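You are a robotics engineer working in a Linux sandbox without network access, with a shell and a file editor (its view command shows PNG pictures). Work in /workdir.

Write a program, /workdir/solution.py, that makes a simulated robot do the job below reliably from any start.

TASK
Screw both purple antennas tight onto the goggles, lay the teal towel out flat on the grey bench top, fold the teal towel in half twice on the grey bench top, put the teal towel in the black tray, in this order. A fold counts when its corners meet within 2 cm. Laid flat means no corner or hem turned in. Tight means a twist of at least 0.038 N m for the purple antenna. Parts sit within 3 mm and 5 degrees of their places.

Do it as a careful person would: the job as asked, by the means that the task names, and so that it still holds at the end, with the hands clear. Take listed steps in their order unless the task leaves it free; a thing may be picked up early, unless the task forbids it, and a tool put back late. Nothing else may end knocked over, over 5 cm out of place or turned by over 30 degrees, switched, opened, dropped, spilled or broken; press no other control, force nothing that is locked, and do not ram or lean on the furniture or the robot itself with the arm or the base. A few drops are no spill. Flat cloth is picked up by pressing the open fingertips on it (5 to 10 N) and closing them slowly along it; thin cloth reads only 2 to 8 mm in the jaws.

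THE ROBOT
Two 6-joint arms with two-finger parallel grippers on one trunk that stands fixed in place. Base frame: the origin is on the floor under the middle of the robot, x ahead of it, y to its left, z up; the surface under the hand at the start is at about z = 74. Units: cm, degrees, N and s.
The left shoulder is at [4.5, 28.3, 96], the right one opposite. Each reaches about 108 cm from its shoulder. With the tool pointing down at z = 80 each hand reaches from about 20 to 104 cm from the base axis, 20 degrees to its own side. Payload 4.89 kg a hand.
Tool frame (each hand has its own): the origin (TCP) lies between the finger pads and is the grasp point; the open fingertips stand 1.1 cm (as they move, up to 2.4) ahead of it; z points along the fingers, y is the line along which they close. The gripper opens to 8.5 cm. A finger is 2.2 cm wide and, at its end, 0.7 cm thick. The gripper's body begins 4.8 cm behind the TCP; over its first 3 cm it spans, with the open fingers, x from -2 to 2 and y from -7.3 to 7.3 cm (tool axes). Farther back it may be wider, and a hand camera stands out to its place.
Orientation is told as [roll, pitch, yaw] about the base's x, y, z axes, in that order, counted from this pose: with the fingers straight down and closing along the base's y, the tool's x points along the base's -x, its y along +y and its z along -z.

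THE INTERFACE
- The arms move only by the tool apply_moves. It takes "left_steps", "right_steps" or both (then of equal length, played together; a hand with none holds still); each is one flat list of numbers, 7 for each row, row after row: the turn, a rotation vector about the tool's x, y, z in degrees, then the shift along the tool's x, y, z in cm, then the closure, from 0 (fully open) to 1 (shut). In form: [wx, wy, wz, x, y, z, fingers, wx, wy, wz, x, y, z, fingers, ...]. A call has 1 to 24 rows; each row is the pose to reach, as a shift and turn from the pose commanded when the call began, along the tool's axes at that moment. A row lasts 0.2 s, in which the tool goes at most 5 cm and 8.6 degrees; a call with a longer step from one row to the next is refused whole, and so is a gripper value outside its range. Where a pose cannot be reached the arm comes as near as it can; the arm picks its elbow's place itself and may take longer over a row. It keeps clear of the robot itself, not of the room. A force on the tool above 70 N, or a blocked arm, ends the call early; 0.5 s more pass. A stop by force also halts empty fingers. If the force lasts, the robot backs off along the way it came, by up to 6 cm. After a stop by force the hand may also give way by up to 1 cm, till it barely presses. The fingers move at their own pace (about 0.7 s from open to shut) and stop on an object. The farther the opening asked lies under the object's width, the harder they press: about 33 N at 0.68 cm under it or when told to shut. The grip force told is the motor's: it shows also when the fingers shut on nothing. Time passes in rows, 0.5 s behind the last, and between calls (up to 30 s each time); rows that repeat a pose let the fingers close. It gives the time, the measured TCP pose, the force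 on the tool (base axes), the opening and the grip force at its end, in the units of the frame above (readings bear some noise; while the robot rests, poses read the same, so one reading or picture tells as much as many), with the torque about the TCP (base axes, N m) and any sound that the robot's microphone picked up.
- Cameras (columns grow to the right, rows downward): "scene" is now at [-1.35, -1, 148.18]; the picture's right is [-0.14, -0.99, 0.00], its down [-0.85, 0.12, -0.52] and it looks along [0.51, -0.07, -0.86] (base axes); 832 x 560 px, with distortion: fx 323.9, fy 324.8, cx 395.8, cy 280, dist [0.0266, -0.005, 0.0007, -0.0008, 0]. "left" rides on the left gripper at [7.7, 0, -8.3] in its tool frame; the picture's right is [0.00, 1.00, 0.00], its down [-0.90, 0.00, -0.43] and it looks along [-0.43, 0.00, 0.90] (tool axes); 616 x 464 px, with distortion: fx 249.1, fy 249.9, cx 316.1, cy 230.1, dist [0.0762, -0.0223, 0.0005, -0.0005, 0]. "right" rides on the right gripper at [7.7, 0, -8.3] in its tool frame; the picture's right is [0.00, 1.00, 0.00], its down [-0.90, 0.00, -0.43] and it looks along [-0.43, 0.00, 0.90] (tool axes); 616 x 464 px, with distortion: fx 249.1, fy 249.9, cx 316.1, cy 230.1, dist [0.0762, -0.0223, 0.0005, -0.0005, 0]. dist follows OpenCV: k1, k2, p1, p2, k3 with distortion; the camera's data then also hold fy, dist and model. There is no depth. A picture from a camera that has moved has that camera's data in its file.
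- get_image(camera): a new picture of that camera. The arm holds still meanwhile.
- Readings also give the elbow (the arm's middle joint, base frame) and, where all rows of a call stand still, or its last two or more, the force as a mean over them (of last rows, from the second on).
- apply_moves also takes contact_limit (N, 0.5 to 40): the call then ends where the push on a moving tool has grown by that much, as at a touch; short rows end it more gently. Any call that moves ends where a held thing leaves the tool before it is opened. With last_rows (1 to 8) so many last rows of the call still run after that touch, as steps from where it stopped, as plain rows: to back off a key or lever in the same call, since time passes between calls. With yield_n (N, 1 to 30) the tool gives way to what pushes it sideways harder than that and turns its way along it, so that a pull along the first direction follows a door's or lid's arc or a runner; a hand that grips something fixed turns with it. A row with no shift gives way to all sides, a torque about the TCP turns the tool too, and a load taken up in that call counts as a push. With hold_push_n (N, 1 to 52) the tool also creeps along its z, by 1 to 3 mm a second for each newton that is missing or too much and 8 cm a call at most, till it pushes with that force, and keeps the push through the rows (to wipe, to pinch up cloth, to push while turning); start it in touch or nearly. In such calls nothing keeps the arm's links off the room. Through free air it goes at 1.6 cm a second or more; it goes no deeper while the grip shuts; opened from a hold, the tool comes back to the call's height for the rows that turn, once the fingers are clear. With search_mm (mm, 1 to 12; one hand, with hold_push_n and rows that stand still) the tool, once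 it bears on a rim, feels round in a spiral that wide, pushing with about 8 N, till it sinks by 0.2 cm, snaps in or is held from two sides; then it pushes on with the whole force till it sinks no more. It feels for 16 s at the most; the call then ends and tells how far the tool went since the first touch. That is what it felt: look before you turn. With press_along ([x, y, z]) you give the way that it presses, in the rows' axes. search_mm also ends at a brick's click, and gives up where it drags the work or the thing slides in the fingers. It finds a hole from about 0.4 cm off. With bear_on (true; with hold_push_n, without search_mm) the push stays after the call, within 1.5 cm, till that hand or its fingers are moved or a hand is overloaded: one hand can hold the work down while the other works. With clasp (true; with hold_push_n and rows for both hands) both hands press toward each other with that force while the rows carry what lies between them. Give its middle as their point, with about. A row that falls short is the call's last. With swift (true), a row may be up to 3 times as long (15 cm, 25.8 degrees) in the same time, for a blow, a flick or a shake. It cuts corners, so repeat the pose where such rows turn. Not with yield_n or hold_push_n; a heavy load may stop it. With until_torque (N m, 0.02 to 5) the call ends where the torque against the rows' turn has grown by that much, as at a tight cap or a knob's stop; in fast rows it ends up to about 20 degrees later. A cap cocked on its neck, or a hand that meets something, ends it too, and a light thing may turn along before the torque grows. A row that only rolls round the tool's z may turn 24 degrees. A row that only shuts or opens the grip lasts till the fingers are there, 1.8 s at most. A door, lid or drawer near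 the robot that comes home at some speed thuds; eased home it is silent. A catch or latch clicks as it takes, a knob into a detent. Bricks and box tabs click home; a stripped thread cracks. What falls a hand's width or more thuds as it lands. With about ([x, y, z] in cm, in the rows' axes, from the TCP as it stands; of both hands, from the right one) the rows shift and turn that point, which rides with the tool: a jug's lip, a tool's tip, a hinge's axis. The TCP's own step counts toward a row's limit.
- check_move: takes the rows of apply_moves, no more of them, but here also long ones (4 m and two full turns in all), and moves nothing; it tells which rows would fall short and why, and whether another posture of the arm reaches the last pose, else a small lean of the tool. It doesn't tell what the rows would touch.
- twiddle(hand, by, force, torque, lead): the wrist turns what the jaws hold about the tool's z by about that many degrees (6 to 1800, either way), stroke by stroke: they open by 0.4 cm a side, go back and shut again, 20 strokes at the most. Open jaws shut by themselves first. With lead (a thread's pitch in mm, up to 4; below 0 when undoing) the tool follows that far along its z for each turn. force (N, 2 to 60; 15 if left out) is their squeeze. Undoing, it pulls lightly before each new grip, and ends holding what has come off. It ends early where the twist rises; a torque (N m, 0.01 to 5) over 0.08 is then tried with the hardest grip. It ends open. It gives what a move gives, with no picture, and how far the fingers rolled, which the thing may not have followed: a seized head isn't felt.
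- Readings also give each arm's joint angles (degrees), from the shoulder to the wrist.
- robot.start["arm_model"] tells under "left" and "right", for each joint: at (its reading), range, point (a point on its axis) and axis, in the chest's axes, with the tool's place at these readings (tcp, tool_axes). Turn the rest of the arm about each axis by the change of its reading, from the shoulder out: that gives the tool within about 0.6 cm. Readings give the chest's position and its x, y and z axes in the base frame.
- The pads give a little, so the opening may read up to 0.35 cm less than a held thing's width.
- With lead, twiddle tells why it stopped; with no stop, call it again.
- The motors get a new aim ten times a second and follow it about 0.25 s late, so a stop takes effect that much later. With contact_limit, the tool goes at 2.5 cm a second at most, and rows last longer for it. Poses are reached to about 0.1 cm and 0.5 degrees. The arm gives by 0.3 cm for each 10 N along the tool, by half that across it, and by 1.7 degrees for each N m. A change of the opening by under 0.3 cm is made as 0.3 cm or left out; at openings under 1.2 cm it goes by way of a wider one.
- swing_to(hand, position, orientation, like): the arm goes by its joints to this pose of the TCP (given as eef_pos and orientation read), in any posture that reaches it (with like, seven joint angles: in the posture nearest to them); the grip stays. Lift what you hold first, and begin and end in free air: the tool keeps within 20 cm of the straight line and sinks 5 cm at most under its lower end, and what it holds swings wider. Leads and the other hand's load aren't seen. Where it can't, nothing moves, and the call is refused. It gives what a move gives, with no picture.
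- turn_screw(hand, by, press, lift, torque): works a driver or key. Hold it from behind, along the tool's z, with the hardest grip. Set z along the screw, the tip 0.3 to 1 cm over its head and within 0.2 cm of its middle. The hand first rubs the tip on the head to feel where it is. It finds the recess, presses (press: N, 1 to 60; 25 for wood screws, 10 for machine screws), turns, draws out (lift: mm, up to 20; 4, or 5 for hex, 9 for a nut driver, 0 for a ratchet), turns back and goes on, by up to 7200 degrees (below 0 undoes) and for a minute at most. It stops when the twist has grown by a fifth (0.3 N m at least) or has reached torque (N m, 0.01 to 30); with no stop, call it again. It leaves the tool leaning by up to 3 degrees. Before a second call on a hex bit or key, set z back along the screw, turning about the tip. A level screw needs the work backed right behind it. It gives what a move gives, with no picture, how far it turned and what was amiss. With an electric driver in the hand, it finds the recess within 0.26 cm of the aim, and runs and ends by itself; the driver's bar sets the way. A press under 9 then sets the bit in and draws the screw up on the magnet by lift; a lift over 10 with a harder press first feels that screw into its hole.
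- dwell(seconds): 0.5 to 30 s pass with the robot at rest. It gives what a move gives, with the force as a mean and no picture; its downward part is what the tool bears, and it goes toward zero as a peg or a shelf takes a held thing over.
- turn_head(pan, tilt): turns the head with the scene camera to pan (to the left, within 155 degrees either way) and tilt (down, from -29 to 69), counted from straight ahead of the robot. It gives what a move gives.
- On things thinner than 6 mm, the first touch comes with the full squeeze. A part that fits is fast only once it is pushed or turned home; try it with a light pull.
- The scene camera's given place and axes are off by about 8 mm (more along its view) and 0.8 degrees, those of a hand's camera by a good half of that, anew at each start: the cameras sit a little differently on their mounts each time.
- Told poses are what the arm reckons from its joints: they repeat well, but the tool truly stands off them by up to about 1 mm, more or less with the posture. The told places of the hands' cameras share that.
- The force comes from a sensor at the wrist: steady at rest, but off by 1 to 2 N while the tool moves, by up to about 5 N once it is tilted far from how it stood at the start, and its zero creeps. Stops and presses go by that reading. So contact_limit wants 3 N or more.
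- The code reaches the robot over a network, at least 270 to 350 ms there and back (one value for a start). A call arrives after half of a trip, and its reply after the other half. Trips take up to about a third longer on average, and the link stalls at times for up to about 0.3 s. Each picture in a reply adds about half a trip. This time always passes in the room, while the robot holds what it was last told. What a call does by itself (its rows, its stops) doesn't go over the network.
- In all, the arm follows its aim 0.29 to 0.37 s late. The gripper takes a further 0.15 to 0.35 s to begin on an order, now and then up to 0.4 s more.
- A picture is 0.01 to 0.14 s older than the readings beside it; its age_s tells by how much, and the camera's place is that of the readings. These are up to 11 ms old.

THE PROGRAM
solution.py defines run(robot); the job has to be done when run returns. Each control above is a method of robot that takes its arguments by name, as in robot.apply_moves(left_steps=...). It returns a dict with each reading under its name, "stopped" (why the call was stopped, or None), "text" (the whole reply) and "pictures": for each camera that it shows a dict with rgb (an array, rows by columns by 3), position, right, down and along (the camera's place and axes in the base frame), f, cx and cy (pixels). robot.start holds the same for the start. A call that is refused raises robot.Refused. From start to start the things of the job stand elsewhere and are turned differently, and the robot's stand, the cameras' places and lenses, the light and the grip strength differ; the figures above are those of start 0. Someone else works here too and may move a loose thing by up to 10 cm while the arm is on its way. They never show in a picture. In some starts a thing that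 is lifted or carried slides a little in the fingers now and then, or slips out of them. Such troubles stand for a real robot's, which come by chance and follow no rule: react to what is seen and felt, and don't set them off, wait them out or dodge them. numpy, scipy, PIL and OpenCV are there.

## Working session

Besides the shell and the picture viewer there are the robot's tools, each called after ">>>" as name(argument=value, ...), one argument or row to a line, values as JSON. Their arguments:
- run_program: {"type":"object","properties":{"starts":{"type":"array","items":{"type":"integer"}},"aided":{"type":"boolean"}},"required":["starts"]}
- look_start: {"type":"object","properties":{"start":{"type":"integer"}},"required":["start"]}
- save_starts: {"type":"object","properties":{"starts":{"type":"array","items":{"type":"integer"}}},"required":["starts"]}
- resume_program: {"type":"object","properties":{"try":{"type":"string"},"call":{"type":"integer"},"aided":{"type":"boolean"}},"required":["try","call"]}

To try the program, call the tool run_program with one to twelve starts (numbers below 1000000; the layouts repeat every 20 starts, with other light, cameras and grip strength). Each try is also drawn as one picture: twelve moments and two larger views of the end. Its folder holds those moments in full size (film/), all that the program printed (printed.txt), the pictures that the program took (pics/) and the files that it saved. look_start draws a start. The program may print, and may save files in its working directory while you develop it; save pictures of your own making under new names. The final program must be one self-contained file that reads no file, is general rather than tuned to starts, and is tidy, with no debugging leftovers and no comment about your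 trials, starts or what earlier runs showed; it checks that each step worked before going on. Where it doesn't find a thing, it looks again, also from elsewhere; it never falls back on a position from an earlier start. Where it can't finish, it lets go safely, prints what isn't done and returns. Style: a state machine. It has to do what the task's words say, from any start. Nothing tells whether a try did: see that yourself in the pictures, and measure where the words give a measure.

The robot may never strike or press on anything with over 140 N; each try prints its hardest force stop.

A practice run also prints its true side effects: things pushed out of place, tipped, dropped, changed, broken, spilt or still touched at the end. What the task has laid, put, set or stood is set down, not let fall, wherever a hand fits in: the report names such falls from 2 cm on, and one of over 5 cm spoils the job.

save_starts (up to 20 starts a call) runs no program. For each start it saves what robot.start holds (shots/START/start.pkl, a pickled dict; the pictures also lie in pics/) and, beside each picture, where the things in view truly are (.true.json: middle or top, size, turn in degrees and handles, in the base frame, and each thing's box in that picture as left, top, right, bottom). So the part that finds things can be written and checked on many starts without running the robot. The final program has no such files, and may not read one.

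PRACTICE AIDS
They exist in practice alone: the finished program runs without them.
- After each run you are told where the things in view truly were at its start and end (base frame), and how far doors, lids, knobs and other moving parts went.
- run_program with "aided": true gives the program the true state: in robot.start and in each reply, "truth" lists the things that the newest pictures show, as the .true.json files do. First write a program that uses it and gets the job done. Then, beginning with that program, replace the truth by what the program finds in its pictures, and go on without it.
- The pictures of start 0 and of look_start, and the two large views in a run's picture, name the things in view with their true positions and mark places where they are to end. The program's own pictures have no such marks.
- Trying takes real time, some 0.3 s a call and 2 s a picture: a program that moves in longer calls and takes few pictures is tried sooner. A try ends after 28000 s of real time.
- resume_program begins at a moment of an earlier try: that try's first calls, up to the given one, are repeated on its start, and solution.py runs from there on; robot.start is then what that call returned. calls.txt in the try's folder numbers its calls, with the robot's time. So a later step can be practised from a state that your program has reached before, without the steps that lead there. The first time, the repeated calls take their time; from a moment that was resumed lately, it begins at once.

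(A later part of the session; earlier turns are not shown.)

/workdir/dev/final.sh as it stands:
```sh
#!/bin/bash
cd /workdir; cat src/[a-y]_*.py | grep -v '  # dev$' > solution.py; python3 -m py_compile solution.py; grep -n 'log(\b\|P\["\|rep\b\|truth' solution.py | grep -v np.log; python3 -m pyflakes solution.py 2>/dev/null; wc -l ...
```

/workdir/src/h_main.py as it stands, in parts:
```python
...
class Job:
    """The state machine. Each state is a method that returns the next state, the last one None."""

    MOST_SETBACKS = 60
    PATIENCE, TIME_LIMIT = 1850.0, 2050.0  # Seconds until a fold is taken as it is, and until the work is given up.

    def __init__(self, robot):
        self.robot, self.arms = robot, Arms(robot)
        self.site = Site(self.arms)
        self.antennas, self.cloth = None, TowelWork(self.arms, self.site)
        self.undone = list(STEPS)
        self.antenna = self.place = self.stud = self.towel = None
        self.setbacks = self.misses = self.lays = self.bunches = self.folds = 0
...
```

>>> run_program(
  starts=[400,401,402,403,404,405,406,407,408,409],
)

```text
start 400: the program ran to its end; ended at 710 s after 345 calls; force stops 0; side effects: none; picture: runs/075_start400/film.png
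truly, at the start (base frame, cm): video goggles middle [31.5, -10.3, 76.6], turned 123.0 degrees; purple antenna middle [56.8, -22.8, 74.8], turned 45.0 degrees; purple antenna middle [51.7, -28.4, 74.8], turned 152.0 degrees; teal towel middle [47.5, 4.2, 76.1], its own corners [[45.8, 6.1, 74.3], [38.9, -5.5, 74.7], [64.9, 5.4, 74.3], [40.1, 15.3, 75.2]], 32% lying open; grey bench top top [54.9, 26.0, 74.0], turned -90.0 degrees; black tray top [38.9, -41.8, 74.4], turned -90.0 degrees; antenna holder middle [48.9, -19.0, 74.9], turned -90.0 degrees; black tray middle [38.9, -41.8, 75.7], turned -90.0 degrees
truly, at the end (base frame, cm): video goggles middle [30.6, -10.1, 76.6], turned 115.0 degrees; purple antenna middle [36.0, -13.6, 80.7], turned 81.0 degrees; purple antenna middle [31.3, -3.7, 80.7], turned 93.0 degrees; teal towel middle [39.2, -40.5, 75.9], its own corners [[28.1, -46.5, 75.9], [28.7, -46.9, 77.1], [29.4, -47.1, 74.7], [28.8, -47.0, 75.2]], 25% lying open; grey bench top top [54.9, 26.0, 74.0], turned -90.0 degrees; black tray top [38.9, -41.8, 74.4], turned -90.0 degrees; antenna holder middle [48.9, -19.0, 74.9], turned -90.0 degrees; black tray middle [38.9, -41.8, 75.7], turned -90.0 degrees
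the corners of 2 layers lie 1.8 cm apart
the corners of 4 layers lie 1.5 cm apart
the corners of 4 layers lie 1.4 cm apart
the job is done

start 401: the program ran to its end; ended at 1694 s after 783 calls; force stops 2, the hardest at 70 N; side effects: none; picture: runs/075_start401/film.png
truly, at the start (base frame, cm): video goggles middle [41.7, -35.2, 76.6], turned 88.0 degrees; purple antenna middle [50.4, -43.4, 74.8], turned 168.0 degrees; purple antenna middle [33.3, -27.5, 74.8], turned -95.0 degrees; teal towel middle [51.1, -10.5, 76.5], its own corners [[49.5, -8.0, 74.3], [43.7, -19.6, 74.9], [57.8, -6.9, 74.3], [43.0, 0.7, 74.3]], 24% lying open; grey bench top top [59.9, 11.0, 74.0], turned -90.0 degrees; black tray top [43.9, -56.8, 74.4], turned -90.0 degrees; antenna holder middle [53.9, -34.0, 74.9], turned -90.0 degrees; black tray middle [43.9, -56.8, 75.7], turned -90.0 degrees
truly, at the end (base frame, cm): video goggles middle [41.7, -35.1, 76.6], turned 88.0 degrees; purple antenna middle [44.9, -40.7, 80.7], turned 72.0 degrees; purple antenna middle [45.3, -29.7, 80.7], turned 107.0 degrees; teal towel middle [45.5, -55.4, 76.1], its own corners [[34.2, -59.8, 76.8], [34.7, -59.9, 78.2], [34.8, -61.8, 75.0], [34.3, -60.7, 76.0]], 24% lying open; grey bench top top [59.9, 11.0, 74.0], turned -90.0 degrees; black tray top [43.9, -56.8, 74.4], turned -90.0 degrees; folded orange t-shirt middle [44.3, 73.2, 77.1], turned -89.0 degrees; antenna holder middle [53.9, -34.0, 74.9], turned -90.0 degrees; black tray middle [43.9, -56.8, 75.7], turned -90.0 degrees; folded orange t-shirt middle [45.2, 73.7, 75.0], turned -91.0 degrees
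setback: the antenna is not in the fingers
setback: a move was stopped: stopped in row 3 (right hand): the held thing left
the corners of 2 layers lie 1.7 cm apart
the corners of 4 layers lie 1.7 cm apart
setback: a corner of the towel is not where it was
setback: the fingers met something on their way down
setback: the fingers met something on their way down
the corners of 2 layers lie 0.0 cm apart
the corners of 4 layers lie 1.6 cm apart
the corners of 4 layers lie 1.9 cm apart
the job is done

start 402: the program ran to its end; ended at 767 s after 393 calls; force stops 0; side effects: none; picture: runs/075_start402/film.png
truly, at the start (base frame, cm): video goggles middle [49.7, -9.7, 76.6], turned -178.0 degrees; purple antenna middle [64.6, -17.9, 74.8], turned 125.0 degrees; purple antenna middle [64.9, -11.2, 75.5], turned -130.0 degrees; teal towel middle [53.7, 11.9, 76.6], its own corners [[51.4, 15.5, 74.3], [46.9, 2.2, 74.9], [61.7, 16.3, 74.9], [45.5, 23.2, 74.3]], 24% lying open; grey bench top top [69.9, 31.0, 74.0], turned -90.0 degrees; black tray top [53.9, -36.8, 74.4], turned -90.0 degrees; black tray middle [53.9, -36.8, 75.7], turned -90.0 degrees; antenna holder middle [62.3, -10.2, 74.9], turned -90.0 degrees
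truly, at the end (base frame, cm): video goggles middle [49.8, -9.6, 76.6], turned -179.0 degrees; purple antenna middle [55.3, -6.2, 80.7], turned 58.0 degrees; purple antenna middle [44.3, -6.3, 80.7], turned 98.0 degrees; teal towel middle [55.1, -35.5, 76.1], its own corners [[44.5, -40.3, 74.9], [44.5, -41.3, 75.2], [44.5, -42.1, 76.6], [44.5, -42.0, 77.3]], 24% lying open; grey bench top top [69.9, 31.0, 74.0], turned -90.0 degrees; black tray top [53.9, -36.8, 74.4], turned -90.0 degrees; black tray middle [53.9, -36.8, 75.7], turned -90.0 degrees; antenna holder middle [62.2, -10.4, 74.9], turned -90.0 degrees
the corners of 2 layers lie 1.8 cm apart
the corners of 4 layers lie 0.3 cm apart
the corners of 4 layers lie 0.8 cm apart
the job is done

start 403: the program ran to its end; ended at 1910 s after 944 calls; force stops 2, the hardest at 70 N; side effects: none; picture: runs/075_start403/film.png
truly, at the start (base frame, cm): video goggles middle [45.1, -24.2, 76.6], turned 64.0 degrees; purple antenna middle [64.5, -30.9, 74.8], turned -63.0 degrees; purple antenna middle [68.3, -25.8, 74.8], turned 150.0 degrees; teal towel middle [61.2, -1.1, 76.6], its own corners [[60.4, 1.2, 74.3], [52.7, -9.6, 74.7], [68.4, -9.6, 74.8], [55.0, 10.9, 76.0]], 23% lying open; grey bench top top [64.9, 16.0, 74.0], turned -90.0 degrees; black tray top [48.9, -51.8, 74.4], turned -90.0 degrees; antenna holder middle [58.9, -29.0, 74.9], turned -90.0 degrees; black tray middle [48.9, -51.8, 75.7], turned -90.0 degrees
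truly, at the end (base frame, cm): video goggles middle [45.1, -24.1, 76.6], turned 64.0 degrees; purple antenna middle [45.8, -30.5, 80.7], turned 80.0 degrees; purple antenna middle [50.5, -20.6, 80.7], turned 95.0 degrees; teal towel middle [50.6, -51.3, 75.8], its own corners [[41.4, -58.5, 76.3], [40.0, -58.2, 75.1], [41.7, -58.3, 75.3], [41.1, -58.5, 74.7]], 25% lying open; grey bench top top [64.9, 16.0, 74.0], turned -90.0 degrees; black tray top [48.9, -51.8, 74.4], turned -90.0 degrees; black tray middle [48.9, -51.8, 75.7], turned -90.0 degrees; folded orange t-shirt middle [49.3, 78.2, 77.1], turned -89.0 degrees; antenna holder middle [58.9, -29.0, 74.9], turned -90.0 degrees; folded orange t-shirt middle [50.2, 78.7, 75.0], turned -91.0 degrees
setback: a move was stopped: stopped in row 9 (left hand): the held thing left 
the corners of 2 layers lie 1.7 cm apart
the corners of 4 layers lie 1.3 cm apart
the corners of 4 layers lie 2.4 cm apart
the corners of 2 layers lie 0.0 cm apart
the corners of 4 layers lie 1.3 cm apart
the corners of 4 layers lie 2.6 cm apart
the corners of 2 layers lie 0.6 cm apart
the corners of 4 layers lie 1.7 cm apart
the corners of 4 layers lie 1.5 cm apart
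the job is done

start 404: the program ran to its end; ended at 673 s after 342 calls; force stops 0; side effects: none; picture: runs/075_start404/film.png
truly, at the start (base frame, cm): video goggles middle [49.9, -23.1, 76.6], turned -72.0 degrees; purple antenna middle [71.1, -24.3, 74.8], turned -41.0 degrees; purple antenna middle [69.8, -29.9, 74.8], turned -108.0 degrees; teal towel middle [56.0, -4.2, 76.3], its own corners [[54.9, -2.5, 74.3], [50.1, -14.2, 74.3], [65.8, 0.5, 74.3], [46.8, 5.4, 74.3]], 26% lying open; grey bench top top [69.9, 16.0, 74.0], turned -90.0 degrees; black tray top [53.9, -51.8, 74.4], turned -90.0 degrees; black tray middle [53.9, -51.8, 75.7], turned -90.0 degrees; antenna holder middle [63.9, -29.0, 74.9], turned -90.0 degrees
truly, at the end (base frame, cm): video goggles middle [49.9, -23.0, 76.6], turned -73.0 degrees; purple antenna middle [48.4, -29.2, 80.7], turned 50.0 degrees; purple antenna middle [45.1, -18.7, 80.7], turned 101.0 degrees; teal towel middle [54.6, -51.2, 75.8], its own corners [[44.3, -58.1, 77.2], [45.1, -57.4, 79.4], [45.0, -58.2, 75.8], [44.2, -57.6, 76.2]], 24% lying open; grey bench top top [69.9, 16.0, 74.0], turned -90.0 degrees; black tray top [53.9, -51.8, 74.4], turned -90.0 degrees; black tray middle [53.9, -51.8, 75.7], turned -90.0 degrees; folded orange t-shirt middle [54.4, 78.2, 77.1], turned -89.0 degrees; antenna holder middle [63.9, -29.0, 74.9], turned -90.0 degrees; folded orange t-shirt middle [55.2, 78.7, 75.0], turned -91.0 degrees
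the corners of 2 layers lie 1.7 cm apart
the corners of 4 layers lie 1.8 cm apart
the corners of 4 layers lie 1.3 cm apart
the job is done

start 405: the program ran to its end; ended at 2060 s after 1028 calls; force stops 0; side effects: none; picture: runs/075_start405/film.png
truly, at the start (base frame, cm): video goggles middle [35.6, -13.6, 76.6], turned 94.0 degrees; purple antenna middle [55.2, -10.1, 74.8], turned 104.0 degrees; purple antenna middle [58.2, -19.3, 74.8], turned -164.0 degrees; teal towel middle [47.8, 11.7, 76.6], its own corners [[46.9, 13.9, 74.3], [39.9, 3.5, 74.6], [53.8, 2.7, 75.3], [40.9, 23.2, 74.3]], 24% lying open; grey bench top top [54.9, 26.0, 74.0], turned -90.0 degrees; black tray top [38.9, -41.8, 74.4], turned -90.0 degrees; antenna holder middle [48.9, -19.0, 74.9], turned -90.0 degrees; black tray middle [38.9, -41.8, 75.7], turned -90.0 degrees
truly, at the end (base frame, cm): video goggles middle [35.4, -13.5, 76.6], turned 93.0 degrees; purple antenna middle [38.5, -7.8, 80.7], turned -62.0 degrees; purple antenna middle [39.0, -18.8, 80.7], turned 68.0 degrees; teal towel middle [40.1, -41.5, 76.2], its own corners [[30.4, -48.3, 77.5], [30.1, -47.7, 79.4], [31.7, -48.9, 75.7], [30.7, -48.6, 76.8]], 23% lying open; grey bench top top [54.9, 26.0, 74.0], turned -90.0 degrees; black tray top [38.9, -41.8, 74.4], turned -90.0 degrees; antenna holder middle [48.8, -19.0, 74.9], turned -89.0 degrees; black tray middle [38.9, -41.8, 75.7], turned -90.0 degrees
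setback: a move was stopped: stopped in row 1 (right hand): the held thing left
setback: a move was stopped: stopped in row 5 (right hand): the held thing left
setback: a move was stopped: stopped in row 5 (right hand): the held thing left
setback: a move was stopped: stopped in row 13 (left hand): the held thing left
the corners of 2 layers lie 2.3 cm apart
the corners of 2 layers lie 1.7 cm apart
the corners of 4 layers lie 2.1 cm apart
setback: a corner of the towel is not where it was
the corners of 2 layers lie 0.7 cm apart
the corners of 2 layers lie 0.0 cm apart
the corners of 4 layers lie 1.3 cm apart
not done: fold the towel twice

start 406: the program ran to its end; ended at 796 s after 405 calls; force stops 0; side effects: none; picture: runs/075_start406/film.png
truly, at the start (base frame, cm): video goggles middle [35.1, -13.2, 76.6], turned -1.0 degrees; purple antenna middle [56.5, -17.9, 74.8], turned -121.0 degrees; purple antenna middle [54.5, -13.9, 74.8], turned -132.0 degrees; teal towel middle [47.1, 2.4, 76.3], its own corners [[46.1, 4.3, 74.3], [39.3, -5.7, 74.6], [57.4, -4.8, 77.1], [40.4, 15.1, 74.3]], 24% lying open; grey bench top top [54.9, 26.0, 74.0], turned -90.0 degrees; black tray top [38.9, -41.8, 74.4], turned -90.0 degrees; antenna holder middle [48.9, -19.0, 74.9], turned -90.0 degrees; black tray middle [38.9, -41.8, 75.7], turned -90.0 degrees
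truly, at the end (base frame, cm): video goggles middle [35.4, -12.8, 76.6], turned -5.0 degrees; purple antenna middle [29.6, -15.7, 80.7], turned 90.0 degrees; purple antenna middle [40.6, -16.6, 80.7], turned -4.0 degrees; teal towel middle [40.2, -40.2, 76.0], its own corners [[29.1, -46.5, 77.6], [30.6, -46.7, 78.3], [30.2, -46.9, 75.4], [29.9, -46.9, 76.0]], 24% lying open; grey bench top top [54.9, 26.0, 74.0], turned -90.0 degrees; black tray top [38.9, -41.8, 74.4], turned -90.0 degrees; black tray middle [38.9, -41.8, 75.7], turned -90.0 degrees; antenna holder middle [48.9, -19.0, 74.9], turned -90.0 degrees
setback: the antenna has slid in the fingers
the corners of 2 layers lie 1.8 cm apart
the corners of 4 layers lie 1.9 cm apart
the corners of 4 layers lie 1.7 cm apart
the job is done

start 407: the program ran to its end; ended at 739 s after 357 calls; force stops 0; side effects: none; picture: runs/075_start407/film.png
truly, at the start (base frame, cm): video goggles middle [40.3, -16.4, 76.6], turned -66.0 degrees; purple antenna middle [61.2, -15.4, 74.8], turned -148.0 degrees; purple antenna middle [63.6, -30.1, 74.8], turned 36.0 degrees; teal towel middle [56.4, -2.0, 76.4], its own corners [[54.9, 0.9, 74.3], [48.9, -10.9, 75.0], [63.9, -0.2, 74.3], [48.6, 9.6, 74.3]], 24% lying open; grey bench top top [64.9, 21.0, 74.0], turned -90.0 degrees; black tray top [48.9, -46.8, 74.4], turned -90.0 degrees; black tray middle [48.9, -46.8, 75.7], turned -90.0 degrees; antenna holder middle [58.9, -24.0, 74.9], turned -90.0 degrees
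truly, at the end (base frame, cm): video goggles middle [40.6, -16.2, 76.6], turned -68.0 degrees; purple antenna middle [39.5, -22.6, 80.7], turned 78.0 degrees; purple antenna middle [35.4, -12.4, 80.7], turned 96.0 degrees; teal towel middle [49.7, -45.2, 76.1], its own corners [[39.7, -51.7, 77.0], [39.2, -51.9, 76.1], [39.4, -52.2, 75.5], [39.6, -50.9, 74.7]], 23% lying open; grey bench top top [64.9, 21.0, 74.0], turned -90.0 degrees; black tray top [48.9, -46.8, 74.4], turned -90.0 degrees; black tray middle [48.9, -46.8, 75.7], turned -90.0 degrees; antenna holder middle [58.9, -24.0, 74.9], turned -90.0 degrees; folded orange t-shirt middle [49.4, 83.2, 77.1], turned -89.0 degrees; folded orange t-shirt middle [50.2, 83.7, 75.0], turned -91.0 degrees
the corners of 2 layers lie 1.6 cm apart
the corners of 4 layers lie 1.3 cm apart
the corners of 4 layers lie 0.8 cm apart
the job is done

start 408: the program ran to its end; ended at 2060 s after 978 calls; force stops 0; side effects: none; picture: runs/075_start408/film.png
truly, at the start (base frame, cm): video goggles middle [43.9, -14.4, 76.6], turned 91.0 degrees; purple antenna middle [68.0, -19.1, 74.8], turned -11.0 degrees; purple antenna middle [59.5, -23.6, 75.4], turned 4.0 degrees; teal towel middle [51.7, 3.7, 76.6], its own corners [[50.4, 6.2, 74.3], [44.9, -5.7, 74.4], [57.4, -6.0, 78.8], [44.0, 16.4, 74.3]], 24% lying open; grey bench top top [64.9, 26.0, 74.0], turned -90.0 degrees; black tray top [48.9, -41.8, 74.4], turned -90.0 degrees; black tray middle [48.9, -41.8, 75.7], turned -90.0 degrees; antenna holder middle [60.7, -17.4, 74.9], turned -88.0 degrees
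truly, at the end (base frame, cm): video goggles middle [44.0, -14.2, 76.6], turned 88.0 degrees; purple antenna middle [47.2, -19.9, 80.7], turned 68.0 degrees; purple antenna middle [47.6, -8.9, 80.7], turned 100.0 degrees; teal towel middle [56.7, 26.3, 74.3], its own corners [[41.8, 47.7, 74.4], [70.8, 48.1, 74.3], [70.6, 4.4, 74.3], [41.3, 5.2, 74.3]], 99% lying open; grey bench top top [64.9, 26.0, 74.0], turned -90.0 degrees; black tray top [48.9, -41.8, 74.4], turned -90.0 degrees; black tray middle [48.9, -41.8, 75.7], turned -90.0 degrees; antenna holder middle [60.7, -17.4, 74.9], turned -87.0 degrees; folded orange t-shirt middle [49.3, 88.2, 77.1], turned -89.0 degrees; folded orange t-shirt middle [50.2, 88.7, 75.0], turned -91.0 degrees
the corners of 2 layers lie 2.1 cm apart
the corners of 2 layers lie 2.5 cm apart
the corners of 2 layers lie 1.4 cm apart
the corners of 4 layers lie 2.4 cm apart
setback: a corner of the towel is not where it was
the corners of 2 layers lie 2.7 cm apart
not done: lay the towel flat, fold the towel twice, put the towel in the tray

start 409: the program ran to its end; ended at 2068 s after 975 calls; force stops 0; side effects: none; picture: runs/075_start409/film.png
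truly, at the start (base frame, cm): video goggles middle [41.3, -12.8, 76.6], turned 125.0 degrees; purple antenna middle [65.5, -11.7, 74.8], turned -101.0 degrees; purple antenna middle [65.2, -23.1, 74.8], turned -47.0 degrees; teal towel middle [59.8, 7.8, 76.5], its own corners [[59.6, 10.8, 74.3], [50.8, 0.2, 74.6], [67.2, 10.9, 75.0], [56.1, 22.1, 74.3]], 24% lying open; grey bench top top [64.9, 26.0, 74.0], turned -90.0 degrees; black tray top [48.9, -41.8, 74.4], turned -90.0 degrees; antenna holder middle [58.9, -19.0, 74.9], turned -90.0 degrees; black tray middle [48.9, -41.8, 75.7], turned -90.0 degrees
truly, at the end (base frame, cm): video goggles middle [41.3, -12.6, 76.6], turned 124.0 degrees; purple antenna middle [41.0, -6.1, 80.7], turned 79.0 degrees; purple antenna middle [47.1, -15.3, 80.7], turned 81.0 degrees; teal towel middle [52.1, 19.3, 75.1], its own corners [[46.0, 28.8, 76.3], [45.3, 30.3, 75.3], [44.6, 29.4, 75.1], [44.7, 28.9, 74.3]], 27% lying open; grey bench top top [64.9, 26.0, 74.0], turned -90.0 degrees; black tray top [48.9, -41.8, 74.4], turned -90.0 degrees; black tray middle [48.9, -41.8, 75.7], turned -90.0 degrees; antenna holder middle [58.9, -19.0, 74.9], turned -90.0 degrees; folded orange t-shirt middle [49.4, 88.2, 77.1], turned -89.0 degrees; folded orange t-shirt middle [50.2, 88.7, 75.0], turned -91.0 degrees
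setback: the antenna is not in the fingers
setback: a move was stopped: stopped in row 14 (right hand): the held thing lef
the corners of 2 layers lie 2.3 cm apart
the corners of 2 layers lie 0.0 cm apart
the corners of 4 layers lie 1.6 cm apart
the corners of 2 layers lie 1.9 cm apart
not done: fold the towel twice, put the towel in the tray
```

```bash
cd /workdir && cp solution.py dev/solution_075.py && sed -i 's/PATIENCE, TIME_LIMIT = 1850.0, 2050.0/PATIENCE, TIME_LIMIT = 7000.0, 8500.0/' src/h_main.py && bash dev/final.sh && diff dev/solution_075.py solution.py; python3 -c "import solution; print('imports', solution.Job.TIME_LIMIT)"
```

```text
1807 solution.py
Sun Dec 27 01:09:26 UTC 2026
1602c1602
<     PATIENCE, TIME_LIMIT = 1850.0, 2050.0  # Seconds until a fold is taken as it is, and until the work is given up.
---
>     PATIENCE, TIME_LIMIT = 7000.0, 8500.0  # Seconds until a fold is taken as it is, and until the work is given up.
imports 8500.0
```

```bash
cd /workdir && sed -i 's/PATIENCE, TIME_LIMIT = 7000.0, 8500.0/PATIENCE, TIME_LIMIT = 1850.0, 2050.0/' src/h_main.py && cp dev/solution_075.py solution.py && grep -n "PATIENCE, TIME_LIMIT" solution.py
```

```text
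1602:    PATIENCE, TIME_LIMIT = 1850.0, 2050.0  # Seconds until a fold is taken as it is, and until the work is given up.
```

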